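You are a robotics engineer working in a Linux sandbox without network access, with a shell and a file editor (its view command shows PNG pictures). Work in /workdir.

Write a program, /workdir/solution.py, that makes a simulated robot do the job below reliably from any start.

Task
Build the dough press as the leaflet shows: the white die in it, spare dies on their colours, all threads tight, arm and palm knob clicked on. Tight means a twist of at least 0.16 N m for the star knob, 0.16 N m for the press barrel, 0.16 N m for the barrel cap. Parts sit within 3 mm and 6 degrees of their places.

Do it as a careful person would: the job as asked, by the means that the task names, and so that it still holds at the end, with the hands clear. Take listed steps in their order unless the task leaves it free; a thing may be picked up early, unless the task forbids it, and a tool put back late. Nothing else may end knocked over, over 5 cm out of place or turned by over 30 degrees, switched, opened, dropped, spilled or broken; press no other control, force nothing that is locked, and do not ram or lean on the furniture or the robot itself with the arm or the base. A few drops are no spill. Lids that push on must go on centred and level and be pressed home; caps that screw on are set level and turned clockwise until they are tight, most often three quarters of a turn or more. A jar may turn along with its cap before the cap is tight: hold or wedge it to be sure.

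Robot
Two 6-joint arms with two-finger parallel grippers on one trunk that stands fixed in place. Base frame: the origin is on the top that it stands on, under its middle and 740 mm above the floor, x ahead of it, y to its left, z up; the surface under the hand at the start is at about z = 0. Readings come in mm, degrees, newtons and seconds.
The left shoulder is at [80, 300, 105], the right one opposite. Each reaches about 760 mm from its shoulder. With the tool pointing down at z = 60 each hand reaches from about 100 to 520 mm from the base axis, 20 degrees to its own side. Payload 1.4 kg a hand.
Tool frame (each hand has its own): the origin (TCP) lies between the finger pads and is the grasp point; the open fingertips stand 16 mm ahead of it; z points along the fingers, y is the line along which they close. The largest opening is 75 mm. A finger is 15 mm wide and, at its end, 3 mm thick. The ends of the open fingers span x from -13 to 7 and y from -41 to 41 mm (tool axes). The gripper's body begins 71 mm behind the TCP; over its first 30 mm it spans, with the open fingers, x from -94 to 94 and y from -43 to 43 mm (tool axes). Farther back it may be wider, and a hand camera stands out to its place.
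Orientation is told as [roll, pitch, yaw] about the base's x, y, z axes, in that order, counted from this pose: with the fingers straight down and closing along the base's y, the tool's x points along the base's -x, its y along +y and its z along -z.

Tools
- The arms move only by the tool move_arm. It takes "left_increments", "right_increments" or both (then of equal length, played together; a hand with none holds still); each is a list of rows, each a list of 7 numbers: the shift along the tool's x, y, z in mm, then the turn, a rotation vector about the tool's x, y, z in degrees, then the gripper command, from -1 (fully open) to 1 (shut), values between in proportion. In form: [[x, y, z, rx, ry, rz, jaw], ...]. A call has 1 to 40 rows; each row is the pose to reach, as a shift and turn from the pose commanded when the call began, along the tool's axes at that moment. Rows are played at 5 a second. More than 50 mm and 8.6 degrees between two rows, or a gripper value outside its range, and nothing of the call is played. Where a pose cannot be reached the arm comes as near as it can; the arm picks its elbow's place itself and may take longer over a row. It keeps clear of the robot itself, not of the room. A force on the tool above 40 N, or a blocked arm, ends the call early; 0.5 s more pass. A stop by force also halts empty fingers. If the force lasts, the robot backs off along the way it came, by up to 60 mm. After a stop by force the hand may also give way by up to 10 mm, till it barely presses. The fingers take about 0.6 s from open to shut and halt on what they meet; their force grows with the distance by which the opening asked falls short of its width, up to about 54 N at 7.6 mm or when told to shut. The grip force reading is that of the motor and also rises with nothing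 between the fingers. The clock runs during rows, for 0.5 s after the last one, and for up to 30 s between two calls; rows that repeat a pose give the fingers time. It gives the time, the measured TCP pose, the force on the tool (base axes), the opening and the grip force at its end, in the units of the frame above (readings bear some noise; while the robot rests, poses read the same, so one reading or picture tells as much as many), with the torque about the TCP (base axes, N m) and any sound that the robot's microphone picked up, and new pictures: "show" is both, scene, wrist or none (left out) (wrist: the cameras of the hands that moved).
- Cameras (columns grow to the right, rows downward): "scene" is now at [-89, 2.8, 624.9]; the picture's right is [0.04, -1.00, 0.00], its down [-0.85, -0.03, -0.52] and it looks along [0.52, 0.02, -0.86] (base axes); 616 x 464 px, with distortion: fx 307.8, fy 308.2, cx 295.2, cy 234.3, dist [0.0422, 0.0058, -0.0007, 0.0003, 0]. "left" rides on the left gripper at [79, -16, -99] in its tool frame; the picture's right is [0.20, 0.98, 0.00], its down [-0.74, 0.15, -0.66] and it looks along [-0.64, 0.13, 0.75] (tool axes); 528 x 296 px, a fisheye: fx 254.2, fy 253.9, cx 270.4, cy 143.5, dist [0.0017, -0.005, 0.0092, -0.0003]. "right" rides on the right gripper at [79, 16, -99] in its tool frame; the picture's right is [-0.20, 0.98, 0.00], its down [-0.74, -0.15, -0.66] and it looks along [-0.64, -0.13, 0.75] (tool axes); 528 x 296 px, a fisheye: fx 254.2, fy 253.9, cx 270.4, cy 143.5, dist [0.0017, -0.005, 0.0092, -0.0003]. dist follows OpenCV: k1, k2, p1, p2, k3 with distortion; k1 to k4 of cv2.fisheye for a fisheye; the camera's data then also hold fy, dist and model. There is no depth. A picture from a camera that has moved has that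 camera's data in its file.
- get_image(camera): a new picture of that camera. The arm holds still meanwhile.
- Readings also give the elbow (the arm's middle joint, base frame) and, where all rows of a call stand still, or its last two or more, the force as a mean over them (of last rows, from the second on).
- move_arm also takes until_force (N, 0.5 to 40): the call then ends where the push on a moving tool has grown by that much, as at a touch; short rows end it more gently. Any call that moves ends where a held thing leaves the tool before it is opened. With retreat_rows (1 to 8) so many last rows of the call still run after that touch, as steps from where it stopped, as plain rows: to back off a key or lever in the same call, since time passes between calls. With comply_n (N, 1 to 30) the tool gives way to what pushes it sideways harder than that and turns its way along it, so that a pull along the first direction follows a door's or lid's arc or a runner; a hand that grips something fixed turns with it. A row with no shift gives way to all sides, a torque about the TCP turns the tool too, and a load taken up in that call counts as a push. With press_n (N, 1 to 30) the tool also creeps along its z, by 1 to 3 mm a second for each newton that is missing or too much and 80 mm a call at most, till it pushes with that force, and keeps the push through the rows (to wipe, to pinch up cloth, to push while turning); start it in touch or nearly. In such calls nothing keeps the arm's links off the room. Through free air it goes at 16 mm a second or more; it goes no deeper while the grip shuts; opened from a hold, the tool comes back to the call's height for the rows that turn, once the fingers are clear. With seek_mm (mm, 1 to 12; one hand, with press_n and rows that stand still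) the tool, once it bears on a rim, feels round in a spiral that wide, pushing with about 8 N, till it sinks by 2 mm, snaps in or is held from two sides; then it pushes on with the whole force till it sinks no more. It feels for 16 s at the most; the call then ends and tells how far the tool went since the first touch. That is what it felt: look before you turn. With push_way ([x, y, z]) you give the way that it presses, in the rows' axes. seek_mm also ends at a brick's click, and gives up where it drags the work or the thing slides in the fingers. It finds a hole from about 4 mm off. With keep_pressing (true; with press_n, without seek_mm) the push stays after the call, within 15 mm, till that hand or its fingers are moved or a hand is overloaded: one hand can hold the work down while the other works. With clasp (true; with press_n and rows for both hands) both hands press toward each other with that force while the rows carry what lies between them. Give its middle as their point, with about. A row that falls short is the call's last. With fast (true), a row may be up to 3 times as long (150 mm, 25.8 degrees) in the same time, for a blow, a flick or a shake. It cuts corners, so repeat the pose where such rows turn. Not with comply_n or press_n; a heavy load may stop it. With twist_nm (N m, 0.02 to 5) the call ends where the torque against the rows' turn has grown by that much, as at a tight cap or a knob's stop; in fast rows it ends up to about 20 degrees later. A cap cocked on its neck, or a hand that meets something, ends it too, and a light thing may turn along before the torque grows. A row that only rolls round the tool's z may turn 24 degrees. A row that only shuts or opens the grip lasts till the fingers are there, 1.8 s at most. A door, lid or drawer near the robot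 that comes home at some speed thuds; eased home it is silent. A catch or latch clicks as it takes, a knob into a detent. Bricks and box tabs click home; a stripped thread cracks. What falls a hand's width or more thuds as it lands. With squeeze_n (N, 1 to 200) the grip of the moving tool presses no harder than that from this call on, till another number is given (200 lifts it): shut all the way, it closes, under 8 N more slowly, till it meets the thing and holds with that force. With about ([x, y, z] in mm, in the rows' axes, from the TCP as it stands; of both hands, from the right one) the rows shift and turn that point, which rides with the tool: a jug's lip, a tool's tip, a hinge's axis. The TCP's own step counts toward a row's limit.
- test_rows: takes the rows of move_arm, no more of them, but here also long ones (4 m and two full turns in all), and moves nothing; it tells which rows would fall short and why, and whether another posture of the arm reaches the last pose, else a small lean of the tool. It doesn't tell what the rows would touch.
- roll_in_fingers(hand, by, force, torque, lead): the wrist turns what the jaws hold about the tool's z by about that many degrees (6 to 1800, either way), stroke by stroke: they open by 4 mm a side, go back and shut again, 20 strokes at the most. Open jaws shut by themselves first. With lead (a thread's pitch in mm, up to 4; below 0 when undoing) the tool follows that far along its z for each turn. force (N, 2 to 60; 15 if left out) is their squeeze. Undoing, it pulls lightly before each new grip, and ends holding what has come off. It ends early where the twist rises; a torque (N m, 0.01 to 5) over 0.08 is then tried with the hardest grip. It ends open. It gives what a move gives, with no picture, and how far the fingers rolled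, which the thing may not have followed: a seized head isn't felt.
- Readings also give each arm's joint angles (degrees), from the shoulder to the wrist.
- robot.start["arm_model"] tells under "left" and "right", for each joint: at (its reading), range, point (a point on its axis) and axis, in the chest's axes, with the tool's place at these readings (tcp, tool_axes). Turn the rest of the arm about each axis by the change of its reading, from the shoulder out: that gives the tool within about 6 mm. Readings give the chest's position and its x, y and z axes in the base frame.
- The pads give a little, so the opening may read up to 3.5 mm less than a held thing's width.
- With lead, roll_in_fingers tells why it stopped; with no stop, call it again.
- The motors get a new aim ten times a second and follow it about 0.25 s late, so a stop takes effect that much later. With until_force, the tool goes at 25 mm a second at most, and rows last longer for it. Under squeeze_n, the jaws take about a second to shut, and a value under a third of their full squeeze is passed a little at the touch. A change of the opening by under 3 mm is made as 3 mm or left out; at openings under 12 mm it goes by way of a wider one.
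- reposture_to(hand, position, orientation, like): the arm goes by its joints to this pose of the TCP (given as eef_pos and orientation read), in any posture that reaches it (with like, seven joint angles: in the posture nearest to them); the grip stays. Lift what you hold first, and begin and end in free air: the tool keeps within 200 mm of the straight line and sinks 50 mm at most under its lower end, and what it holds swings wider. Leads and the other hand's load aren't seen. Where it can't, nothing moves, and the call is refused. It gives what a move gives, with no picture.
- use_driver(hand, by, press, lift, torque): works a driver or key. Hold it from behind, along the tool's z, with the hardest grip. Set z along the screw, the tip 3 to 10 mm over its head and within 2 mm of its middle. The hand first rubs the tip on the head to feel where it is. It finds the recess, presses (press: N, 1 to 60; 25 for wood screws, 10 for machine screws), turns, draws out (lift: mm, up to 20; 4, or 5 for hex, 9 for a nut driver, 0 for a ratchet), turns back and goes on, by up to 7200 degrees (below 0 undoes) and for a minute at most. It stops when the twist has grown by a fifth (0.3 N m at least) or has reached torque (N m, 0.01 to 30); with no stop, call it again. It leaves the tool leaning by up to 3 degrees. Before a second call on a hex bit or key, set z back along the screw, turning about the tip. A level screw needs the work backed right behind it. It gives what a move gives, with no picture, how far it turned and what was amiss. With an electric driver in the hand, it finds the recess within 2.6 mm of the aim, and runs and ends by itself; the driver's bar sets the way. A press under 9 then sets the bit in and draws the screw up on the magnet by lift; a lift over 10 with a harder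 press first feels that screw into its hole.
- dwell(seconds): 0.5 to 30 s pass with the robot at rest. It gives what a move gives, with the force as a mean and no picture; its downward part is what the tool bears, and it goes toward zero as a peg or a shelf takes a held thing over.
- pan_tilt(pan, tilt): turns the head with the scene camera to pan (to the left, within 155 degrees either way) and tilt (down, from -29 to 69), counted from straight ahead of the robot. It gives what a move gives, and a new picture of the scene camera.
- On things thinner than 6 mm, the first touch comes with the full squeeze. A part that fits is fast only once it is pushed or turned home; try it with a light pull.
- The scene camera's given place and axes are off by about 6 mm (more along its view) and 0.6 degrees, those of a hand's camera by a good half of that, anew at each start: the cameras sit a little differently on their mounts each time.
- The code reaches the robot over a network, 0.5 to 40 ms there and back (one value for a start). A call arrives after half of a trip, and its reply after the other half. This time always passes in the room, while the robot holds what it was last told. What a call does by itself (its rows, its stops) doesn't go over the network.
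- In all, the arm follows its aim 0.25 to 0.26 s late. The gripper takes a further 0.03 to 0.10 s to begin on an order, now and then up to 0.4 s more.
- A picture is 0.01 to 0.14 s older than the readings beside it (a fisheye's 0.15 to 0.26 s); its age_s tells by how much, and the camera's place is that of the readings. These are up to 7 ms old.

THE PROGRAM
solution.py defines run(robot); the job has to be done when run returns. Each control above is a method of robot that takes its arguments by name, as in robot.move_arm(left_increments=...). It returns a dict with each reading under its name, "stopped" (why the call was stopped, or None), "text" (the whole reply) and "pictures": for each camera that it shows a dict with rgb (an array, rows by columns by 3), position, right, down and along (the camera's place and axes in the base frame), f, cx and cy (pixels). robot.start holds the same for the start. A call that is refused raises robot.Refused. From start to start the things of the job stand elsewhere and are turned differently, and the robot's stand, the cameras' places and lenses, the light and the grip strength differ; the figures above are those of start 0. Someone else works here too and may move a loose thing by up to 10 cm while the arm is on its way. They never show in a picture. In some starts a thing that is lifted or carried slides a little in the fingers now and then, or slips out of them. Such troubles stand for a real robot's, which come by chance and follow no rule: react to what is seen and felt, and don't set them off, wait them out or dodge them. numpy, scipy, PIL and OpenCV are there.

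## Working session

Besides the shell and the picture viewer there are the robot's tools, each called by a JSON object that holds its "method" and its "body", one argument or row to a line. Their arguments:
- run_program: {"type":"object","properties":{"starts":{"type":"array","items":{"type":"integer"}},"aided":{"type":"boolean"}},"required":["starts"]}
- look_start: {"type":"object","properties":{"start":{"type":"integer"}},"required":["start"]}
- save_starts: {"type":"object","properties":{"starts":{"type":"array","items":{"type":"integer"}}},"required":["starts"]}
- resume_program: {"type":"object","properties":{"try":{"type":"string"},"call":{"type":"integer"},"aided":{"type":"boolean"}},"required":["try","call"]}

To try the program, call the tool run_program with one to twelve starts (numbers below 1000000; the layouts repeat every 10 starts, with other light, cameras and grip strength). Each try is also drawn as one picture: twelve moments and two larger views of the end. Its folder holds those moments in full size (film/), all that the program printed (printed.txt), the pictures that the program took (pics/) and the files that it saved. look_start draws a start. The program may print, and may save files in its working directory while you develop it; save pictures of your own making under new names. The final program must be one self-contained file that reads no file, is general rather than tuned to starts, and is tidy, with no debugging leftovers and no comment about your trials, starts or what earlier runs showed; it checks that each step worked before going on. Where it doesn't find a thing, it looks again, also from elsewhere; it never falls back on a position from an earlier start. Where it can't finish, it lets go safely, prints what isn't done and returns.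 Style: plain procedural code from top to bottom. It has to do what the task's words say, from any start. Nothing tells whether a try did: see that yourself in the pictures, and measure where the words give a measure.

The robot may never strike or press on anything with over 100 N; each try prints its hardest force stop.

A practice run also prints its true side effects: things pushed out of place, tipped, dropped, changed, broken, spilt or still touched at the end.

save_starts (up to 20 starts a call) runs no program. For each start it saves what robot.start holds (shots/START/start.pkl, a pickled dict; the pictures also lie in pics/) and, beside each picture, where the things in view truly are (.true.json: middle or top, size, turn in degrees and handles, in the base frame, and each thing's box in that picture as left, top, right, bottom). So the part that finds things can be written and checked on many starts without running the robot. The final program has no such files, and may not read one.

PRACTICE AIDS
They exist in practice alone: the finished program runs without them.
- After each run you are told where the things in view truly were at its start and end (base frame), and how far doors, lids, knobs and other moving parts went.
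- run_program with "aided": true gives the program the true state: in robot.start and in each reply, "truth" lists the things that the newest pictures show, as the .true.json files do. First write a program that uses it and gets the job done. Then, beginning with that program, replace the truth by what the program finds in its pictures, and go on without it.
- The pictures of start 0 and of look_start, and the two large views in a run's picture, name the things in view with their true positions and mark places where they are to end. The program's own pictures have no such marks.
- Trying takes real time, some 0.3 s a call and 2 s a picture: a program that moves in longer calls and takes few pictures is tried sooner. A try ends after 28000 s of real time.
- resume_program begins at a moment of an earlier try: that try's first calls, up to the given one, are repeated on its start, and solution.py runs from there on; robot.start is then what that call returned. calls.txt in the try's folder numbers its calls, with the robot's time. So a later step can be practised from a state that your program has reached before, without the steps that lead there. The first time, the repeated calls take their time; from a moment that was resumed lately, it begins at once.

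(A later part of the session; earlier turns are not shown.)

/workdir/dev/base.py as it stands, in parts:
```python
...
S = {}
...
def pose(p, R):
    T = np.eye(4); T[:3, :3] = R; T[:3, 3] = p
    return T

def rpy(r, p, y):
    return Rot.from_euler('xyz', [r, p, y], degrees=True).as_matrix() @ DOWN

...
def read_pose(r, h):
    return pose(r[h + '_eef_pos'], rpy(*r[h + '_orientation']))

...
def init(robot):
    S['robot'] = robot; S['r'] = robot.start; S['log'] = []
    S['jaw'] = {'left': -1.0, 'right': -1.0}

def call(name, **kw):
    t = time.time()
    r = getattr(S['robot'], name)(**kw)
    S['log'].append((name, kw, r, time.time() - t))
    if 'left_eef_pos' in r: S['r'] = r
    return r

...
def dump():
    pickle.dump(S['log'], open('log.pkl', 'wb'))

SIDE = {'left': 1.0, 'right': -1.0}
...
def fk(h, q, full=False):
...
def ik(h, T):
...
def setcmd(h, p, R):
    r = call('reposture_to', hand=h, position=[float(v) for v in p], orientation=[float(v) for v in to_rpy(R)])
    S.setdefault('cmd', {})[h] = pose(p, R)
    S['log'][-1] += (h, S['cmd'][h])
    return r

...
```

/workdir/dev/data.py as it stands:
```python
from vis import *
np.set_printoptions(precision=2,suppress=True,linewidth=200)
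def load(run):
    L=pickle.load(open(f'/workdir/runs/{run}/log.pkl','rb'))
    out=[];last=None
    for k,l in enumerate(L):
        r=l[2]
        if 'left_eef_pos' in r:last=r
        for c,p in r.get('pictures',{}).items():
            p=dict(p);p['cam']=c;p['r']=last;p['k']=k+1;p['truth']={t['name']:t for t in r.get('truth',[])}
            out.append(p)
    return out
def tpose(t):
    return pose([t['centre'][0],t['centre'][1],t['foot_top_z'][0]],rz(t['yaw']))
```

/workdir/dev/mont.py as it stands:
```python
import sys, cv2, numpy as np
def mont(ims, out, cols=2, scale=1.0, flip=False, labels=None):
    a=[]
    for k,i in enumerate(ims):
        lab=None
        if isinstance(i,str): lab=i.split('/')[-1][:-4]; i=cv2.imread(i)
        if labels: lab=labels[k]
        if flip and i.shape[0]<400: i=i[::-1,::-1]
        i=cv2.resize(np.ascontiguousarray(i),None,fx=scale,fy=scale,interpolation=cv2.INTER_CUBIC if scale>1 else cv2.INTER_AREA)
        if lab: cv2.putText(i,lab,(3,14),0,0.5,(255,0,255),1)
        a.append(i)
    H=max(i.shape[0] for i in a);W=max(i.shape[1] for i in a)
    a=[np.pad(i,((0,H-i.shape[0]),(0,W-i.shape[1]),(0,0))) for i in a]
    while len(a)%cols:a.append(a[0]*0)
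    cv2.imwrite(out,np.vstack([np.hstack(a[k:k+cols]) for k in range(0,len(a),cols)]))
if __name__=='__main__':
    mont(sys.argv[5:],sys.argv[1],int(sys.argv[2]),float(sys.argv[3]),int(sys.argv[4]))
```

```bash
cd /workdir/dev; python3 an4.py 2>&1 | grep -A1 -E "^005|'base'|'play'\] " | cut -c1-400; cat > t2.py <<'E'
from data import *
for run in ('005_start15','005_start3'):
    L=pickle.load(open(f'../runs/{run}/log.pkl','rb'))
    M=[l for l in L if l[0]=='move_arm' and l[4]=='left']
    qc=np.array([ik('left',l[5]) for l in M]);q=np.array([ik('left',read_pose(l[2],'left')) for l in M])
    for j in range(6):
        s=slice(2+9*j,11+9*j)
        print(j+1,'cmd',qc[s,j]-qc[1,j],'lag',qc[s,j]-q[s,j])
    d=np.diff(qc,axis=0)[56:-9];lag=(qc-q)[57:-9]
    for j in range(6):
        print(j+1,'+',lag[d[:,j]>3,j],'-',lag[d[:,j]<-3,j])
E
python3 t2.py
```

```text
005_start3 25 tau [ 0.    4.98  5.41  0.19 -0.01  0.  ] [0.   1.24 0.18 0.2  0.05 0.01]
[] cost 757 rms [1.22 2.02 1.27 0.31 0.14 0.14] 
--
['mount', 'play'] cost 129 rms [0.61 0.57 0.72 0.22 0.15 0.1 ] 
   W [-1.69 -0.9  -0.78] off [ 0.95  0.64  0.15 -0.39  1.98 -3.39] mount [-1.99  0.21 -9.2   0.07  0.05  0.25] ('play', array([-0.19, -0.05,  0.02, -0.04, -0.12, -0.09]))
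['mount', 'flex', 'play'] cost 108 rms [0.48 0.55 0.65 0.19 0.13 0.1 ] 
   W [-1.87 -1.02 -0.79] off [ 1.03  0.26 -1.69 -0.06  2.11 -3.34] mount [-1.84 -1.14 -7.64  0.25 -0.01  0.19] ('flex', array([-0.  ,  0.04,  0.27,  0.3 ,  0.9 ,  0.28])) ('play', array([-0.19, -0.07, -0.02, -0.02, -0.12, -0.1 ]))
--
['mount', 'flex', 'play', 'base'] cost 78 rms [0.43 0.52 0.46 0.2  0.14 0.09] 
   W [-1.48 -0.91 -0.24] off [ 0.42  0.26 -0.7   0.12  1.72 -3.3 ] mount [-1.24 -1.41 -7.55  0.23 -0.19 -0.  ] ('flex', array([0.  , 0.01, 0.06, 0.35, 0.45, 0.8 ])) ('play', array([-0.19, -0.05,  0.  , -0.04, -0.14, -0.12])) ('base', array([ 3.89, -0.62,  0.36]))
005_start15 30 tau [ 0.    4.16  5.44  0.23 -0.    0.  ] [0.   1.53 0.13 0.17 0.07 0.02]
[] cost 755 rms [1.37 1.7  1.06 0.29 0.24 0.16] 
--
['mount', 'play'] cost 155 rms [0.76 0.65 0.67 0.29 0.18 0.14] 
   W [ 1.95  1.85 -1.23] off [ 1.92  0.02  0.71 -2.06  1.84 -0.51] mount [ 0.08  0.71  3.05 -0.68  0.23  0.2 ] ('play', array([-0.28, -0.03, -0.04, -0.04, -0.15, -0.12]))
['mount', 'flex', 'play'] cost 104 rms [0.64 0.63 0.55 0.24 0.18 0.14] 
   W [ 0.97  1.09 -1.22] off [ 1.96 -0.92  0.81 -1.9   1.89 -0.46] mount [ 0.06 -0.07  4.02 -0.51  0.25  0.21] ('flex', array([ 0.  ,  0.12, -0.01,  0.34,  0.81,  0.2 ])) ('play', array([-0.25, -0.07, -0.04, -0.05, -0.14, -0.12]))
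--
['mount', 'flex', 'play', 'base'] cost 53 rms [0.57 0.61 0.32 0.22 0.17 0.11] 
   W [ 0.55  0.64 -0.8 ] off [ 1.36  0.36 -0.06 -1.8   1.48 -0.49] mount [ 0.27  0.67  4.76 -0.11  0.14  0.1 ] ('flex', array([-0.  ,  0.06,  0.08,  0.21,  0.79, -0.07])) ('play', array([-0.24, -0.02, -0.02, -0.05, -0.14, -0.14])) ('base', array([0.85, 0.4 , 1.26]))
1 cmd [ 4.  0. -1. -2. -3. -5. -2. -1.  0.] lag [ 0.43 -0.34 -0.46 -0.37 -0.49 -0.48  0.34  0.37  0.38]
2 cmd [-2.4  0.   0.6  1.2  1.8  3.   1.2  0.6  0. ] lag [-1.01  0.45  0.41  0.9   0.62  0.58 -1.   -0.92 -1.31]
3 cmd [ 2.4  0.  -0.6 -1.2 -1.8 -3.  -1.2 -0.6  0. ] lag [ 0.81 -0.97 -1.44 -1.18 -1.13 -1.27  0.56  0.51  0.56]
4 cmd [ 6.   0.  -1.5 -3.  -4.5 -7.5 -3.  -1.5  0. ] lag [ 0.67 -0.71 -0.59 -0.69 -0.68 -0.79  0.94  0.77  0.52]
5 cmd [ 6.   0.  -1.5 -3.  -4.5 -7.5 -3.  -1.5  0. ] lag [ 0.86 -0.52 -0.64 -0.54 -0.52 -0.95  0.67  0.87  0.64]
6 cmd [  8.   0.  -2.  -4.  -6. -10.  -4.  -2.   0.] lag [ 0.57 -0.35 -0.42 -0.44 -0.41 -0.67  0.68  0.65  0.84]
1 + [0.28 0.33 0.52 0.61 0.39 0.31 0.21 0.41 0.26 0.2 ] - [-0.49 -0.43 -0.86 -0.3  -0.35 -0.49 -0.43 -0.12 -0.37 -0.41 -0.65]
2 + [0.81 0.65 0.67 0.66 0.73 0.71 0.74 0.74] - [-0.45  0.   -0.22 -0.69 -0.51 -1.1  -0.72 -0.64 -0.3  -0.56]
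3 + [0.7  0.4  0.83 0.64 0.99 0.84 0.76 0.92 0.63 1.15] - [-1.24 -1.57 -1.18 -1.13 -1.05 -1.19 -1.07 -1.13 -1.18 -1.24]
4 + [0.84 0.62 0.73 0.69 1.01 0.77] - [-0.72 -0.77 -0.82 -0.49  0.42  0.83 -1.19]
5 + [0.91 0.8  0.79 1.07 0.68 0.74 0.76 0.62 0.85] - [-0.79 -0.84 -0.96 -0.54 -0.65 -0.67 -0.73 -0.68 -0.58 -0.76 -0.77]
6 + [0.59 0.38 0.   0.81 0.67 0.79 0.63 0.82 0.55 0.68] - [-0.87 -0.82 -0.71 -0.87 -0.77 -0.49 -0.68 -0.5  -0.75]
1 cmd [ 4.  0. -1. -2. -3. -5. -2. -1.  0.] lag [ 0.09 -0.22 -0.13 -0.46 -0.16 -0.46  0.51  0.53  0.46]
2 cmd [-2.4  0.   0.6  1.2  1.8  3.   1.2  0.6  0. ] lag [-1.05  0.55  1.15  0.9   0.85  0.76 -0.86 -0.89 -1.11]
3 cmd [ 2.4  0.  -0.6 -1.2 -1.8 -3.  -1.2 -0.6  0. ] lag [ 0.75 -1.   -1.08 -1.08 -1.16 -0.92  0.78  1.01  0.8 ]
4 cmd [ 6.   0.  -1.5 -3.  -4.5 -7.5 -3.  -1.5  0. ] lag [ 0.58 -0.55 -0.52 -0.76 -0.82 -0.86  0.88  0.72  0.94]
5 cmd [ 6.   0.  -1.5 -3.  -4.5 -7.5 -3.  -1.5  0. ] lag [ 0.85 -0.8  -0.87 -0.62 -0.69 -0.83  0.81  0.78  0.84]
6 cmd [  8.   0.  -2.  -4.  -6. -10.  -4.  -2.   0.] lag [ 0.76 -0.52 -0.55 -0.55 -0.59 -0.67  0.3   0.31  0.56]
1 + [0.48 0.18 0.17 0.78 0.56 0.41 0.42] - [-0.13 -0.39 -0.66 -0.38 -0.17 -0.36 -0.4 ]
2 + [0.13 0.99] - [-1.09 -0.96 -1.04 -0.83 -0.86 -0.61 -1.03 -1.44 -0.65]
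3 + [0.79 0.79 1.15 0.77 0.75 0.3  1.35] - [-0.95 -0.69 -0.67 -1.59 -1.35 -0.48]
4 + [0.76 0.69 0.55 1.02 0.81 0.95] - [-0.74 -1.15 -0.73 -0.73 -0.22 -0.32]
5 + [0.83 0.63 0.65 0.74 0.71 0.75 0.79 0.69] - [-0.32 -0.81 -0.93 -0.49 -0.6  -0.66]
6 + [0.84 0.71 0.67 1.   0.59 0.88 0.91 0.74] - [-0.38 -1.01 -0.35 -0.96 -0.41 -0.6  -0.81]
```

```bash
cd /workdir; cat > dev/e4.py <<'E'
LAG=np.array([.4,.8,.95,.72,.72,.62])
QC={}
def rows_q(h,qs):
    A=np.linalg.inv(fk(h,QC[h]));out=[]
    for q in qs:
        T=A@fk(h,q);out.append([*map(float,T[:3,3]),*map(float,Rot.from_matrix(T[:3,:3]).as_rotvec(degrees=True)),-1.0])
    QC[h]=np.array(qs[-1],float)
    return out
def path(h,q):
    a=QC[h];q=np.array(q,float)
    for n in range(1,40):
        Ts=[fk(h,a+(q-a)*k/n) for k in range(n+1)]
        if all(np.linalg.norm(x[:3,3]-y[:3,3])<48 and Rot.from_matrix(x[:3,:3].T@y[:3,:3]).magnitude()<np.radians(8.3) for x,y in zip(Ts,Ts[1:])):break
    return [a+(q-a)*k/n for k in range(1,n+1)]
def both(ql,qr,hold=3):
    p={'left':path('left',ql),'right':path('right',qr)};n=max(map(len,p.values()))+hold
    return call('move_arm',**{h+'_increments':rows_q(h,v+[v[-1]]*(n-len(v))) for h,v in p.items()})
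def play(h,qs):
    r=call('move_arm',**{h+'_increments':rows_q(h,qs)});S['log'][-1]+=(h,fk(h,QC[h]))
    return ik(h,read_pose(r,h))
def run(robot):
    np.set_printoptions(precision=2,suppress=True,linewidth=200)
    init(robot);t0=time.time()
    for h in SIDE:
        T=pose([380,300*SIDE[h],170],rpy(0,-15,0));setcmd(h,T[:3,3],T[:3,:3]);QC[h]=ik(h,T)
    up=[0,-45,75,60,90,0]
    both(up,up,0)
    call('pan_tilt',pan=25,tilt=58);call('pan_tilt',pan=-25,tilt=62)
    q0=ik('left',pose([250,300,165],rpy(0,0,0)))
    for a,b in ((-40,-20),(-5,10),(30,40),(60,70),(60,105)):
        both([a,*q0[1:]],[b,*q0[1:]])
        if b<100:call('get_image',camera='left')
        call('get_image',camera='right')
    print('survey',time.time()-t0,S['r']['time'],t0)
    if SERVO:
        both([0,*q0[1:]],[0,*q0[1:]])
        h='left';rng=np.random.default_rng(1)
        for mode in ('lag','dither','dither2'):
            for k in range(6):
                T=pose([rng.uniform(280,380),rng.uniform(250,400),rng.uniform(110,140)],rpy(0,rng.uniform(-20,-5),rng.uniform(-30,30)));qd=ik(h,T)
                q=ik(h,read_pose(S['r'],h));E=[];bias=0*q;s=np.sign(qd-q)
                for it in range(5):
                    e=qd-q
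                    if mode=='lag':
                        if it==0: qs=path(h,qd+LAG*s)
                        else:
                            big=abs(e)>0.06;same=np.sign(QC[h]-q)==np.sign(e)
                            qs=[np.where(big,np.where(same,QC[h]+e,qd+0.85*LAG*np.sign(e)),QC[h])]
                        qs+=[qs[-1]]*2
                    else:
                        if it: bias+=0.8*e
                        amp=(1.8,-1.6,1.4,-1.2,1.0,-0.7,0,0) if mode=='dither' else (1.4,1.4,-1.2,-1.2,1.0,1.0,-.8,-.8,0,0)
                        qs=(path(h,qd) if it==0 else [])+[qd+bias+LAG*a*np.array([1,1,-1,1,1,1]) for a in amp]
                    q=play(h,qs);E.append(fk(h,q)[:3,3]-T[:3,3])
                r=call('dwell',seconds=1.5);E.append(read_pose(r,h)[:3,3]-T[:3,3])
                print(mode,' | '.join('%.1f %.1f %.1f'%tuple(x) for x in E))
    dump()
E
(cat dev/base.py dev/e4.py; echo "SERVO=True") > solution.py
```

```text
(no output)
```

{"method": "run_program", "body": {
  "starts": [20],
  "aided": true
}}

```text
start 20: the program ran to its end; ended at 245 s after 128 calls; force stops 0; side effects: none; picture: runs/006_start20/film.png
truly, at the start (base frame, mm): dough press stand middle [238.0, 96.0, 60.0], turned -88.0 degrees; green press die middle [331.0, 491.0, 14.0], turned -66.0 degrees; white press die middle [462.0, 448.0, 6.0], turned -173.0 degrees; red press die middle [363.0, 167.0, 6.0], turned -2.0 degrees; blue press die middle [377.0, 312.0, 14.0], turned 180.0 degrees; yellow press die middle [260.0, 379.0, 14.0], turned -180.0 degrees; steel drip cup middle [180.0, 439.0, 25.0], turned -180.0 degrees; cleaning pin middle [183.0, 297.0, 39.0], turned -180.0 degrees; press plunger middle [151.0, -258.0, 66.0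], turned -74.0 degrees; press arm middle [333.0, -152.0, 18.0], turned -86.0 degrees; star knob middle [426.0, -310.0, 10.0], turned 154.0 degrees; press barrel middle [245.0, -115.0, 51.0], turned -176.0 degrees; barrel cap middle [194.0, -407.0, 8.0], turned 175.0 degrees; palm knob middle [170.0, -137.0, 25.0], turned -160.0 degrees; die board middle [260.0, 379.0, 15.0], turned -90.0 degrees; dough press leaflet middle [530.0, 125.0, 133.0], turned -90.0 degrees
truly, at the end (base frame, mm): dough press stand middle [238.0, 96.0, 60.0], turned -88.0 degrees; green press die middle [331.0, 491.0, 14.0], turned -66.0 degrees; white press die middle [462.0, 448.0, 6.0], turned -173.0 degrees; red press die middle [363.0, 167.0, 6.0], turned -2.0 degrees; blue press die middle [377.0, 312.0, 14.0], turned 180.0 degrees; yellow press die middle [260.0, 379.0, 14.0], turned -180.0 degrees; steel drip cup middle [180.0, 439.0, 25.0], turned -180.0 degrees; cleaning pin middle [183.0, 297.0, 39.0], turned -180.0 degrees; press plunger middle [151.0, -258.0, 66.0], turned -74.0 degrees; press arm middle [333.0, -152.0, 18.0], turned -86.0 degrees; star knob middle [426.0, -310.0, 10.0], turned 154.0 degrees; press barrel middle [245.0, -115.0, 51.0], turned -176.0 degrees; barrel cap middle [194.0, -407.0, 8.0], turned 175.0 degrees; palm knob middle [170.0, -137.0, 25.0], turned -160.0 degrees; die board middle [260.0, 379.0, 15.0], turned -90.0 degrees; press parts board middle [256.0, -195.0, 4.0], turned -86.0 degrees
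survey 31.44163203239441 19.6 1798349203.397004
lag -1.3 -0.2 -1.3 | 1.2 0.3 0.4 | -0.2 0.6 0.3 | -0.2 -0.1 -0.0 | -0.8 -0.1 0.2 | -0.6 0.0 0.4
lag -0.8 -0.5 -0.6 | -0.1 0.5 -0.8 | -0.4 0.5 -0.6 | -0.7 1.4 -0.6 | 0.1 -0.6 0.5 | 0.3 -0.6 0.6
lag -1.0 -0.0 -0.7 | 0.0 0.9 0.4 | 0.2 -0.6 0.7 | -1.2 1.3 -0.5 | 0.2 -0.6 -0.2 | 0.4 -0.6 0.0
lag -2.0 -0.8 0.3 | 0.3 -0.1 0.0 | 0.3 0.2 -1.2 | -0.5 -0.0 -0.3 | -0.3 -0.1 -0.4 | -0.1 -0.0 -0.2
lag -0.4 -0.5 -0.8 | -0.0 0.0 -0.2 | 0.2 0.8 -0.3 | 0.1 -0.9 -0.9 | -0.9 0.6 -0.4 | -0.7 0.5 -0.1
lag -1.5 -0.4 -1.5 | -1.0 0.4 -1.0 | 0.4 -0.7 -0.6 | 0.0 -0.3 1.2 | 0.0 0.4 0.6 | 0.2 0.5 0.8
dither 1.0 1.0 -1.1 | -0.7 0.1 -0.1 | -0.6 -0.1 0.3 | -0.6 0.0 0.3 | -0.2 -0.3 0.1 | -0.2 -0.3 0.1
dither -3.6 1.3 -0.5 | -1.5 0.1 -0.3 | 0.6 -0.0 0.2 | 1.1 -0.3 0.3 | 1.1 -0.1 0.3 | 1.2 -0.1 0.3
dither -0.4 -2.3 -2.1 | 0.1 0.4 -1.0 | -0.0 0.5 -0.7 | 0.4 0.2 1.0 | 0.3 0.2 0.8 | 0.2 0.2 0.8
dither 2.1 -0.1 -0.7 | 0.5 0.4 0.4 | -0.1 0.5 -0.5 | -0.1 -0.0 -0.4 | -0.2 -0.0 -0.2 | -0.2 -0.0 -0.2
dither 0.8 -0.6 -0.9 | -0.5 -0.9 -0.2 | -0.6 -0.5 -0.2 | -0.2 -0.2 0.9 | 0.1 0.0 0.9 | -0.0 0.1 0.8
dither 3.0 -1.0 -0.8 | 1.0 0.3 -0.5 | -0.4 -0.3 -0.0 | -1.5 -0.2 0.2 | -1.5 -0.1 0.3 | -1.6 -0.1 0.3
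dither2 -1.0 -1.1 -1.9 | -0.1 0.1 0.3 | -0.2 0.2 0.4 | -0.0 0.5 -0.7 | 0.6 0.0 0.2 | 0.6 0.0 0.2
dither2 0.2 -0.1 -0.9 | -1.1 -0.4 -0.6 | 0.4 -0.2 0.5 | -0.4 -0.4 -0.5 | 0.1 0.3 -0.1 | 0.1 0.3 -0.1
dither2 -1.1 -0.1 -0.7 | -0.4 -0.5 -0.6 | 0.1 0.3 -0.1 | -0.1 0.4 -0.0 | 0.5 0.4 0.4 | 0.5 0.4 0.3
dither2 -0.2 -0.3 -1.5 | -0.2 -0.3 0.1 | -0.4 -0.0 -0.1 | 0.3 -0.6 -0.1 | -0.3 0.5 -0.4 | -0.3 0.6 -0.3
dither2 -1.6 -0.6 -1.4 | -0.0 0.3 -0.8 | -0.1 0.2 -0.7 | 0.6 -0.1 0.1 | 0.7 0.3 0.8 | 0.7 0.3 0.9
dither2 -2.2 -0.3 -0.9 | 0.3 0.1 -1.1 | 0.9 0.2 0.1 | 0.3 0.1 0.5 | -0.6 -0.1 0.4 | -0.5 -0.1 0.4
```

```bash
cd /workdir; (cat dev/base.py dev/e4.py; echo "SERVO=False") > solution.py
```

```text
(no output)
```

{"method": "run_program", "body": {
  "starts": [21,22,23,24,25],
  "aided": true
}}

```text
start 21: the program ran to its end; ended at 11 s after 19 calls; force stops 0; side effects: none; picture: runs/007_start21/film.png
truly, at the start (base frame, mm): dough press stand middle [233.0, 76.0, 60.0], turned -90.0 degrees; green press die middle [274.0, 502.0, 14.0], turned 163.0 degrees; white press die middle [361.0, 187.0, 6.0], turned -29.0 degrees; red press die middle [349.0, 378.0, 14.0], turned 107.0 degrees; blue press die middle [508.0, 375.0, 7.0], turned -45.0 degrees; yellow press die middle [260.0, 379.0, 14.0], turned -180.0 degrees; steel drip cup middle [417.0, 588.0, 17.0], turned 47.0 degrees; cleaning pin middle [183.0, 297.0, 39.0], turned -180.0 degrees; press plunger middle [368.0, -33.0, 58.0], turned -30.0 degrees; press arm middle [283.0, -128.0, 18.0], turned -13.0 degrees; star knob middle [1.0, -123.0, 10.0], turned 173.0 degrees; press barrel middle [398.0, -435.0, 29.0], turned -47.0 degrees; barrel cap middle [159.0, -403.0,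 8.0], turned -2.0 degrees; palm knob middle [92.0, -57.0, 17.0], turned -101.0 degrees; die board middle [260.0, 379.0, 15.0], turned -90.0 degrees; press parts board middle [260.0, -206.0, 4.0], turned -90.0 degrees
truly, at the end (base frame, mm): dough press stand middle [233.0, 76.0, 60.0], turned -90.0 degrees; green press die middle [274.0, 502.0, 14.0], turned 163.0 degrees; white press die middle [361.0, 187.0, 6.0], turned -29.0 degrees; red press die middle [349.0, 378.0, 14.0], turned 107.0 degrees; blue press die middle [508.0, 375.0, 7.0], turned -45.0 degrees; yellow press die middle [260.0, 379.0, 14.0], turned -180.0 degrees; steel drip cup middle [417.0, 588.0, 17.0], turned 47.0 degrees; cleaning pin middle [183.0, 297.0, 39.0], turned -180.0 degrees; press plunger middle [368.0, -33.0, 58.0], turned -30.0 degrees; press arm middle [283.0, -128.0, 18.0], turned -13.0 degrees; star knob middle [1.0, -123.0, 10.0], turned 173.0 degrees; press barrel middle [398.0, -435.0, 29.0], turned -47.0 degrees; barrel cap middle [159.0, -403.0, 8.0], turned -2.0 degrees; palm knob middle [92.0, -57.0, 17.0], turned -101.0 degrees
survey 25.579797744750977 11.3 1798349507.6304312

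start 22: the program ran to its end; ended at 20 s after 19 calls; force stops 0; side effects: none; picture: runs/007_start22/film.png
truly, at the start (base frame, mm): dough press stand middle [282.0, 236.0, 60.0], turned -90.0 degrees; green press die middle [417.0, 593.0, 14.0], turned 107.0 degrees; white press die middle [414.0, 258.0, 6.0], turned 117.0 degrees; red press die middle [435.0, 426.0, 13.0], turned -138.0 degrees; blue press die middle [357.0, 679.0, 14.0], turned 100.0 degrees; yellow press die middle [311.0, 554.0, 14.0], turned -179.0 degrees; steel drip cup middle [230.0, 613.0, 25.0], turned -179.0 degrees; cleaning pin middle [235.0, 472.0, 39.0], turned -179.0 degrees; press plunger middle [492.0, -34.0, 58.0], turned -36.0 degrees; press arm middle [434.0, 90.0, 16.0], turned 89.0 degrees; star knob middle [195.0, -32.0, 18.0], turned -20.0 degrees; press barrel middle [365.0, -61.0, 37.0], turned -166.0 degrees; barrel cap middle [377.0, -242.0, 8.0], turned -129.0 degrees; palm knob middle [427.0, -135.0, 25.0], turned -170.0 degrees; dough press leaflet middle [586.0, 248.0, 133.0], turned -90.0 degrees; press parts board middle [310.0, -56.0, 4.0], turned -90.0 degrees
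truly, at the end (base frame, mm): dough press stand middle [282.0, 236.0, 60.0], turned -90.0 degrees; white press die middle [414.0, 258.0, 6.0], turned 117.0 degrees; red press die middle [435.0, 426.0, 13.0], turned -138.0 degrees; yellow press die middle [311.0, 554.0, 14.0], turned -179.0 degrees; cleaning pin middle [235.0, 472.0, 39.0], turned -179.0 degrees; press plunger middle [492.0, -34.0, 58.0], turned -36.0 degrees; press arm middle [434.0, 90.0, 16.0], turned 89.0 degrees; star knob middle [195.0, -32.0, 18.0], turned -20.0 degrees; press barrel middle [365.0, -61.0, 37.0], turned -166.0 degrees; barrel cap middle [377.0, -242.0, 8.0], turned -129.0 degrees; palm knob middle [427.0, -135.0, 25.0], turned -170.0 degrees; press parts board middle [310.0, -56.0, 4.0], turned -90.0 degrees; dough press leaflet middle [586.0, 248.0, 133.0], turned -90.0 degrees
survey 28.55518674850464 19.5 1798349533.3857448

start 23: the program ran to its end; ended at 20 s after 19 calls; force stops 0; side effects: none; picture: runs/007_start23/film.png
truly, at the start (base frame, mm): dough press stand middle [283.0, 92.0, 60.0], turned -88.0 degrees; green press die middle [593.0, 360.0, 7.0], turned -98.0 degrees; white press die middle [513.0, 376.0, 6.0], turned -136.0 degrees; red press die middle [412.0, 139.0, 6.0], turned -67.0 degrees; blue press die middle [325.0, 604.0, 6.0], turned 25.0 degrees; yellow press die middle [310.0, 379.0, 14.0], turned -180.0 degrees; steel drip cup middle [309.0, 470.0, 25.0], turned 27.0 degrees; cleaning pin middle [233.0, 297.0, 39.0], turned -180.0 degrees; press plunger middle [222.0, -165.0, 66.0], turned -56.0 degrees; press arm middle [337.0, -149.0, 18.0], turned -67.0 degrees; star knob middle [198.0, -239.0,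 18.0], turned -86.0 degrees; press barrel middle [286.0, -414.0, 29.0], turned 22.0 degrees; barrel cap middle [544.0, -305.0, 8.0], turned -142.0 degrees; palm knob middle [497.0, -195.0, 17.0], turned 1.0 degrees; die board middle [310.0, 379.0, 15.0], turned -90.0 degrees; press parts board middle [310.0, -206.0, 4.0], turned -90.0 degrees
truly, at the end (base frame, mm): dough press stand middle [283.0, 92.0, 60.0], turned -88.0 degrees; green press die middle [593.0, 360.0, 7.0], turned -98.0 degrees; white press die middle [513.0, 376.0, 6.0], turned -136.0 degrees; red press die middle [412.0, 139.0, 6.0], turned -67.0 degrees; blue press die middle [325.0, 604.0, 6.0], turned 25.0 degrees; yellow press die middle [310.0, 379.0, 14.0], turned -180.0 degrees; steel drip cup middle [309.0, 470.0, 25.0], turned 27.0 degrees; cleaning pin middle [233.0, 297.0, 39.0], turned -180.0 degrees; press plunger middle [222.0, -165.0, 66.0], turned -56.0 degrees; press arm middle [337.0, -149.0, 18.0], turned -67.0 degrees; star knob middle [198.0, -239.0, 18.0], turned -86.0 degrees; press barrel middle [286.0, -414.0, 29.0], turned 22.0 degrees; barrel cap middle [544.0, -305.0, 8.0], turned -142.0 degrees; palm knob middle [497.0, -195.0, 17.0], turned 1.0 degrees; die board middle [310.0, 379.0, 15.0], turned -90.0 degrees; press parts board middle [310.0, -206.0, 4.0], turned -90.0 degrees
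survey 33.46838974952698 20.0 1798349506.6183333

start 24: the program ran to its end; ended at 19 s after 19 calls; force stops 0; side effects: none; picture: runs/007_start24/film.png
truly, at the start (base frame, mm): dough press stand middle [285.0, 93.0, 60.0], turned -94.0 degrees; green press die middle [521.0, 532.0, 6.0], turned 6.0 degrees; white press die middle [422.0, 181.0, 6.0], turned 116.0 degrees; red press die middle [453.0, 400.0, 10.0], turned 170.0 degrees; blue press die middle [306.0, 479.0, 14.0], turned -99.0 degrees; yellow press die middle [310.0, 379.0, 14.0], turned -180.0 degrees; steel drip cup middle [230.0, 439.0, 25.0], turned -180.0 degrees; cleaning pin middle [233.0, 297.0, 39.0], turned -180.0 degrees; press plunger middle [155.0, -258.0, 58.0], turned -173.0 degrees; press arm middle [480.0, -382.0, 10.0], turned -179.0 degrees; star knob middle [263.0, -404.0, 10.0], turned -126.0 degrees; press barrel middle [391.0, -122.0, 37.0], turned 73.0 degrees; barrel cap middle [203.0, -162.0, 16.0], turned 148.0 degrees; palm knob middle [500.0, -193.0, 17.0], turned -153.0 degrees; die board middle [310.0, 379.0, 15.0], turned -90.0 degrees; press parts board middle [319.0, -202.0, 4.0], turned -90.0 degrees
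truly, at the end (base frame, mm): dough press stand middle [285.0, 93.0, 60.0], turned -94.0 degrees; green press die middle [521.0, 532.0, 6.0], turned 6.0 degrees; white press die middle [422.0, 181.0, 6.0], turned 116.0 degrees; red press die middle [453.0, 400.0, 10.0], turned 170.0 degrees; blue press die middle [306.0, 479.0, 14.0], turned -99.0 degrees; yellow press die middle [310.0, 379.0, 14.0], turned -180.0 degrees; steel drip cup middle [230.0, 439.0, 25.0], turned -180.0 degrees; cleaning pin middle [233.0, 297.0, 39.0], turned -180.0 degrees; press plunger middle [155.0, -258.0, 58.0], turned -173.0 degrees; press arm middle [480.0, -382.0, 10.0], turned -179.0 degrees; press barrel middle [391.0, -122.0, 37.0], turned 73.0 degrees; barrel cap middle [203.0, -162.0, 16.0], turned 148.0 degrees; palm knob middle [500.0, -193.0, 17.0], turned -153.0 degrees; die board middle [310.0, 379.0, 15.0], turned -90.0 degrees; press parts board middle [319.0, -202.0, 4.0], turned -90.0 degrees; dough press leaflet middle [585.0, 72.0, 133.0], turned -89.0 degrees
survey 33.630939960479736 19.3 1798349506.4803474

start 25: the program ran to its end; ended at 21 s after 19 calls; force stops 0; side effects: none; picture: runs/007_start25/film.png
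truly, at the start (base frame, mm): dough press stand middle [234.0, 90.0, 60.0], turned -88.0 degrees; green press die middle [371.0, 299.0, 14.0], turned -97.0 degrees; white press die middle [299.0, 308.0, 14.0], turned -6.0 degrees; red press die middle [368.0, 199.0, 6.0], turned 155.0 degrees; blue press die middle [270.0, 605.0, 6.0], turned -56.0 degrees; yellow press die middle [260.0, 379.0, 14.0], turned -180.0 degrees; steel drip cup middle [514.0, 406.0, 17.0], turned -99.0 degrees; cleaning pin middle [183.0, 297.0, 39.0], turned -180.0 degrees; press plunger middle [170.0, -392.0, 58.0], turned -109.0 degrees; press arm middle [336.0, -250.0, 18.0], turned 22.0 degrees; star knob middle [207.0, -289.0, 18.0], turned -152.0 degrees; press barrel middle [-8.0, -152.0, 29.0], turned 13.0 degrees; barrel cap middle [346.0, -414.0, 8.0], turned -28.0 degrees; palm knob middle [265.0, -374.0, 17.0], turned -110.0 degrees; press parts board middle [272.0, -204.0, 4.0], turned -90.0 degrees; die board middle [260.0, 379.0, 15.0], turned -90.0 degrees
truly, at the end (base frame, mm): dough press stand middle [234.0, 90.0, 60.0], turned -88.0 degrees; green press die middle [371.0, 299.0, 14.0], turned -97.0 degrees; white press die middle [299.0, 308.0, 14.0], turned -6.0 degrees; red press die middle [368.0, 199.0, 6.0], turned 155.0 degrees; yellow press die middle [260.0, 379.0, 14.0], turned -180.0 degrees; steel drip cup middle [514.0, 406.0, 17.0], turned -99.0 degrees; cleaning pin middle [183.0, 297.0, 39.0], turned -180.0 degrees; press plunger middle [170.0, -392.0, 58.0], turned -109.0 degrees; press arm middle [336.0, -250.0, 18.0], turned 22.0 degrees; star knob middle [207.0, -289.0, 18.0], turned -152.0 degrees; press barrel middle [-8.0, -152.0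, 29.0], turned 13.0 degrees; barrel cap middle [346.0, -414.0, 8.0], turned -28.0 degrees; die board middle [260.0, 379.0, 15.0], turned -90.0 degrees; press parts board middle [272.0, -204.0, 4.0], turned -90.0 degrees; dough press leaflet middle [530.0, 98.0, 133.0], turned -90.0 degrees
survey 37.69633722305298 20.9 1798349507.5462334
```

{"method": "run_program", "body": {
  "starts": [26,27,28,29],
  "aided": true
}}

```text
start 26: the program ran to its end; ended at 19 s after 19 calls; force stops 0; side effects: none; picture: runs/008_start26/film.png
truly, at the start (base frame, mm): dough press stand middle [295.0, 87.0, 60.0], turned -90.0 degrees; green press die middle [500.0, 358.0, 6.0], turned -180.0 degrees; red press die middle [356.0, 276.0, 14.0], turned -72.0 degrees; blue press die middle [458.0, 578.0, 6.0], turned 143.0 degrees; yellow press die middle [310.0, 379.0, 14.0], turned -180.0 degrees; steel drip cup middle [221.0, 596.0, 17.0], turned -82.0 degrees; cleaning pin middle [233.0, 297.0, 39.0], turned -180.0 degrees; press plunger middle [550.0, -234.0, 58.0], turned 79.0 degrees; press arm middle [355.0, -98.0, 18.0], turned -3.0 degrees; star knob middle [424.0, -5.0, 10.0], turned 57.0 degrees; press barrel middle [461.0, -370.0, 29.0], turned 78.0 degrees; barrel cap middle [384.0, -246.0, 16.0], turned -159.0 degrees; palm knob middle [149.0, -313.0, 17.0], turned -112.0 degrees; die board middle [310.0, 379.0, 15.0], turned -90.0 degrees; press parts board middle [310.0, -206.0, 4.0], turned -90.0 degrees; dough press leaflet middle [580.0, 87.0, 133.0], turned -90.0 degrees
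truly, at the end (base frame, mm): dough press stand middle [295.0, 87.0, 60.0], turned -90.0 degrees; green press die middle [500.0, 358.0, 6.0], turned -180.0 degrees; red press die middle [356.0, 276.0, 14.0], turned -72.0 degrees; yellow press die middle [310.0, 379.0, 14.0], turned -180.0 degrees; cleaning pin middle [233.0, 297.0, 39.0], turned -180.0 degrees; press plunger middle [550.0, -234.0, 58.0], turned 79.0 degrees; press arm middle [355.0, -98.0, 18.0], turned -3.0 degrees; star knob middle [424.0, -5.0, 10.0], turned 57.0 degrees; press barrel middle [461.0, -370.0, 29.0], turned 78.0 degrees; barrel cap middle [384.0, -246.0, 16.0], turned -159.0 degrees; die board middle [310.0, 379.0, 15.0], turned -90.0 degrees; press parts board middle [310.0, -206.0, 4.0], turned -90.0 degrees; dough press leaflet middle [580.0, 87.0, 133.0], turned -90.0 degrees
survey 37.27801156044006 18.9 1798349594.116042

start 27: the program ran to its end; ended at 18 s after 19 calls; force stops 0; side effects: none; picture: runs/008_start27/film.png
truly, at the start (base frame, mm): dough press stand middle [212.0, 98.0, 60.0], turned -86.0 degrees; green press die middle [298.0, 314.0, 14.0], turned -1.0 degrees; white press die middle [340.0, 379.0, 14.0], turned 180.0 degrees; red press die middle [259.0, 484.0, 14.0], turned 94.0 degrees; blue press die middle [369.0, 550.0, 6.0], turned -37.0 degrees; yellow press die middle [260.0, 379.0, 14.0], turned 180.0 degrees; steel drip cup middle [464.0, 396.0, 17.0], turned 133.0 degrees; cleaning pin middle [183.0, 297.0, 39.0], turned 180.0 degrees; press plunger middle [206.0, -102.0, 66.0], turned -106.0 degrees; press arm middle [355.0, -142.0, 18.0], turned 64.0 degrees; star knob middle [247.0, -309.0, 18.0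], turned -160.0 degrees; press barrel middle [448.0, -379.0, 29.0], turned 121.0 degrees; barrel cap middle [90.0, -145.0, 8.0], turned -179.0 degrees; palm knob middle [157.0, -317.0, 25.0], turned -160.0 degrees; press parts board middle [260.0, -206.0, 4.0], turned -90.0 degrees; die board middle [260.0, 379.0, 15.0], turned -90.0 degrees
truly, at the end (base frame, mm): dough press stand middle [212.0, 98.0, 60.0], turned -86.0 degrees; green press die middle [298.0, 314.0, 14.0], turned -1.0 degrees; white press die middle [340.0, 379.0, 14.0], turned 180.0 degrees; red press die middle [259.0, 484.0, 14.0], turned 94.0 degrees; blue press die middle [369.0, 550.0, 6.0], turned -37.0 degrees; yellow press die middle [260.0, 379.0, 14.0], turned 180.0 degrees; steel drip cup middle [464.0, 396.0, 17.0], turned 133.0 degrees; cleaning pin middle [183.0, 297.0, 39.0], turned 180.0 degrees; press plunger middle [206.0, -102.0, 66.0], turned -106.0 degrees; press arm middle [355.0, -142.0, 18.0], turned 64.0 degrees; star knob middle [247.0, -309.0, 18.0], turned -160.0 degrees; press barrel middle [448.0, -379.0, 29.0], turned 121.0 degrees; barrel cap middle [90.0, -145.0, 8.0], turned -179.0 degrees; palm knob middle [157.0, -317.0, 25.0], turned -160.0 degrees; press parts board middle [260.0, -206.0, 4.0], turned -90.0 degrees; die board middle [260.0, 379.0, 15.0], turned -90.0 degrees
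survey 37.278844118118286 18.0 1798349592.5379324

start 28: the program ran to its end; ended at 19 s after 19 calls; force stops 0; side effects: none; picture: runs/008_start28/film.png
truly, at the start (base frame, mm): dough press stand middle [225.0, 99.0, 60.0], turned -89.0 degrees; green press die middle [536.0, 373.0, 7.0], turned -10.0 degrees; white press die middle [425.0, 395.0, 6.0], turned 105.0 degrees; red press die middle [413.0, 569.0, 6.0], turned -165.0 degrees; blue press die middle [237.0, 564.0, 6.0], turned -79.0 degrees; yellow press die middle [260.0, 379.0, 14.0], turned 180.0 degrees; steel drip cup middle [180.0, 439.0, 25.0], turned 180.0 degrees; cleaning pin middle [183.0, 297.0, 39.0], turned 180.0 degrees; press plunger middle [302.0, -404.0, 58.0], turned -141.0 degrees; press arm middle [427.0, -177.0, 16.0], turned 3.0 degrees; star knob middle [420.0, -269.0, 13.0], turned 124.0 degrees; press barrel middle [298.0, -143.0, 37.0], turned -65.0 degrees; barrel cap middle [131.0, -150.0, 13.0], turned -69.0 degrees; palm knob middle [372.0, -18.0, 17.0], turned 97.0 degrees; press parts board middle [281.0, -206.0, 4.0], turned -88.0 degrees; die board middle [260.0, 379.0, 15.0], turned -90.0 degrees
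truly, at the end (base frame, mm): dough press stand middle [225.0, 99.0, 60.0], turned -89.0 degrees; green press die middle [536.0, 373.0, 7.0], turned -10.0 degrees; white press die middle [425.0, 395.0, 6.0], turned 105.0 degrees; yellow press die middle [260.0, 379.0, 14.0], turned 180.0 degrees; steel drip cup middle [180.0, 439.0, 25.0], turned 180.0 degrees; cleaning pin middle [183.0, 297.0, 39.0], turned 180.0 degrees; press arm middle [427.0, -177.0, 16.0], turned 3.0 degrees; star knob middle [420.0, -269.0, 13.0], turned 124.0 degrees; press barrel middle [298.0, -143.0, 37.0], turned -65.0 degrees; barrel cap middle [131.0, -150.0, 13.0], turned -69.0 degrees; palm knob middle [372.0, -18.0, 17.0], turned 97.0 degrees; die board middle [260.0, 379.0, 15.0], turned -90.0 degrees; press parts board middle [281.0, -206.0, 4.0], turned -88.0 degrees; dough press leaflet middle [527.0, 95.0, 133.0], turned -90.0 degrees
survey 37.48509860038757 19.4 1798349591.212114

start 29: the program ran to its end; ended at 19 s after 19 calls; force stops 0; side effects: none; picture: runs/008_start29/film.png
truly, at the start (base frame, mm): dough press stand middle [295.0, 87.0, 60.0], turned -90.0 degrees; green press die middle [395.0, 380.0, 14.0], turned 148.0 degrees; white press die middle [484.0, 347.0, 6.0], turned -8.0 degrees; red press die middle [380.0, 262.0, 14.0], turned 87.0 degrees; blue press die middle [573.0, 349.0, 6.0], turned -129.0 degrees; yellow press die middle [310.0, 379.0, 14.0], turned -180.0 degrees; steel drip cup middle [380.0, 534.0, 17.0], turned -20.0 degrees; cleaning pin middle [233.0, 297.0, 39.0], turned -180.0 degrees; press plunger middle [205.0, -330.0, 66.0], turned -153.0 degrees; press arm middle [424.0, -163.0, 18.0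], turned -84.0 degrees; star knob middle [138.0, -15.0, 10.0], turned -107.0 degrees; press barrel middle [201.0, -110.0, 36.0], turned 118.0 degrees; barrel cap middle [426.0, -8.0, 8.0], turned 98.0 degrees; palm knob middle [495.0, -372.0, 17.0], turned 77.0 degrees; die board middle [310.0, 379.0, 15.0], turned -90.0 degrees; press parts board middle [315.0, -206.0, 4.0], turned -87.0 degrees
truly, at the end (base frame, mm): dough press stand middle [295.0, 87.0, 60.0], turned -90.0 degrees; green press die middle [395.0, 380.0, 14.0], turned 148.0 degrees; white press die middle [484.0, 347.0, 6.0], turned -8.0 degrees; red press die middle [380.0, 262.0, 14.0], turned 87.0 degrees; blue press die middle [573.0, 349.0, 6.0], turned -129.0 degrees; yellow press die middle [310.0, 379.0, 14.0], turned -180.0 degrees; steel drip cup middle [380.0, 534.0, 17.0], turned -20.0 degrees; cleaning pin middle [233.0, 297.0, 39.0], turned -180.0 degrees; press plunger middle [205.0, -330.0, 66.0], turned -153.0 degrees; press arm middle [424.0, -163.0, 18.0], turned -84.0 degrees; star knob middle [138.0, -15.0, 10.0], turned -107.0 degrees; press barrel middle [201.0, -110.0, 36.0], turned 118.0 degrees; barrel cap middle [426.0, -8.0, 8.0], turned 98.0 degrees; palm knob middle [495.0, -372.0, 17.0], turned 77.0 degrees; press parts board middle [315.0, -206.0, 4.0], turned -87.0 degrees; die board middle [310.0, 379.0, 15.0], turned -90.0 degrees
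survey 35.369123697280884 19.2 1798349591.5227334
```

```bash
cd /workdir
cat runs/007_start21/calls.txt | head -8 | tr '\n' ';'; cat runs/007_start22/calls.txt | head -8| tr '\n' ';'; ls runs/007_start21/pics | grep png | tr '\n' ' '; python3 dev/mont.py pics/a.png 3 1 1 runs/007_start2{1,2,5}/pics/004_scene.png runs/007_start2{1,2,5}/pics/005_scene.png
```

```text
1 0.9 s reposture_to;2 1.9 s reposture_to;3 4.4 s move_arm;4 5.7 s pan_tilt;5 7.3 s pan_tilt;6 8.1 s move_arm;7 8.2 s get_image;8 8.2 s get_image;1 0.9 s reposture_to;2 1.9 s reposture_to;3 4.7 s move_arm;4 5.8 s pan_tilt;5 7.5 s pan_tilt;6 11.0 s move_arm;7 11.1 s get_image;8 11.1 s get_image;000_left.png 000_right.png 000_scene.png 004_scene.png 005_scene.png 007_left.png 008_right.png 010_left.png 011_right.png 013_left.png 014_right.png 016_left.png 017_right.png 019_right.png [ WARN:0@0.023] global loadsave.cpp:275 findDecoder imread_('runs/007_start25/pics/004_scene.png'): can't open/read file: check file path/integrity
Traceback (most recent call last):
  File "/workdir/dev/mont.py", line 17, in <module>
    mont(sys.argv[5:],sys.argv[1],int(sys.argv[2]),float(sys.argv[3]),int(sys.argv[4]))
    ~~~~^^^^^^^^^^^^^^^^^^^^^^^^^^^^^^^^^^^^^^^^^^^^^^^^^^^^^^^^^^^^^^^^^^^^^^^^^^^^^^^
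  File "/workdir/dev/mont.py", line 8, in mont
    if flip and i.shape[0]<400: i=i[::-1,::-1]
                ^^^^^^^
AttributeError: 'NoneType' object has no attribute 'shape'
```

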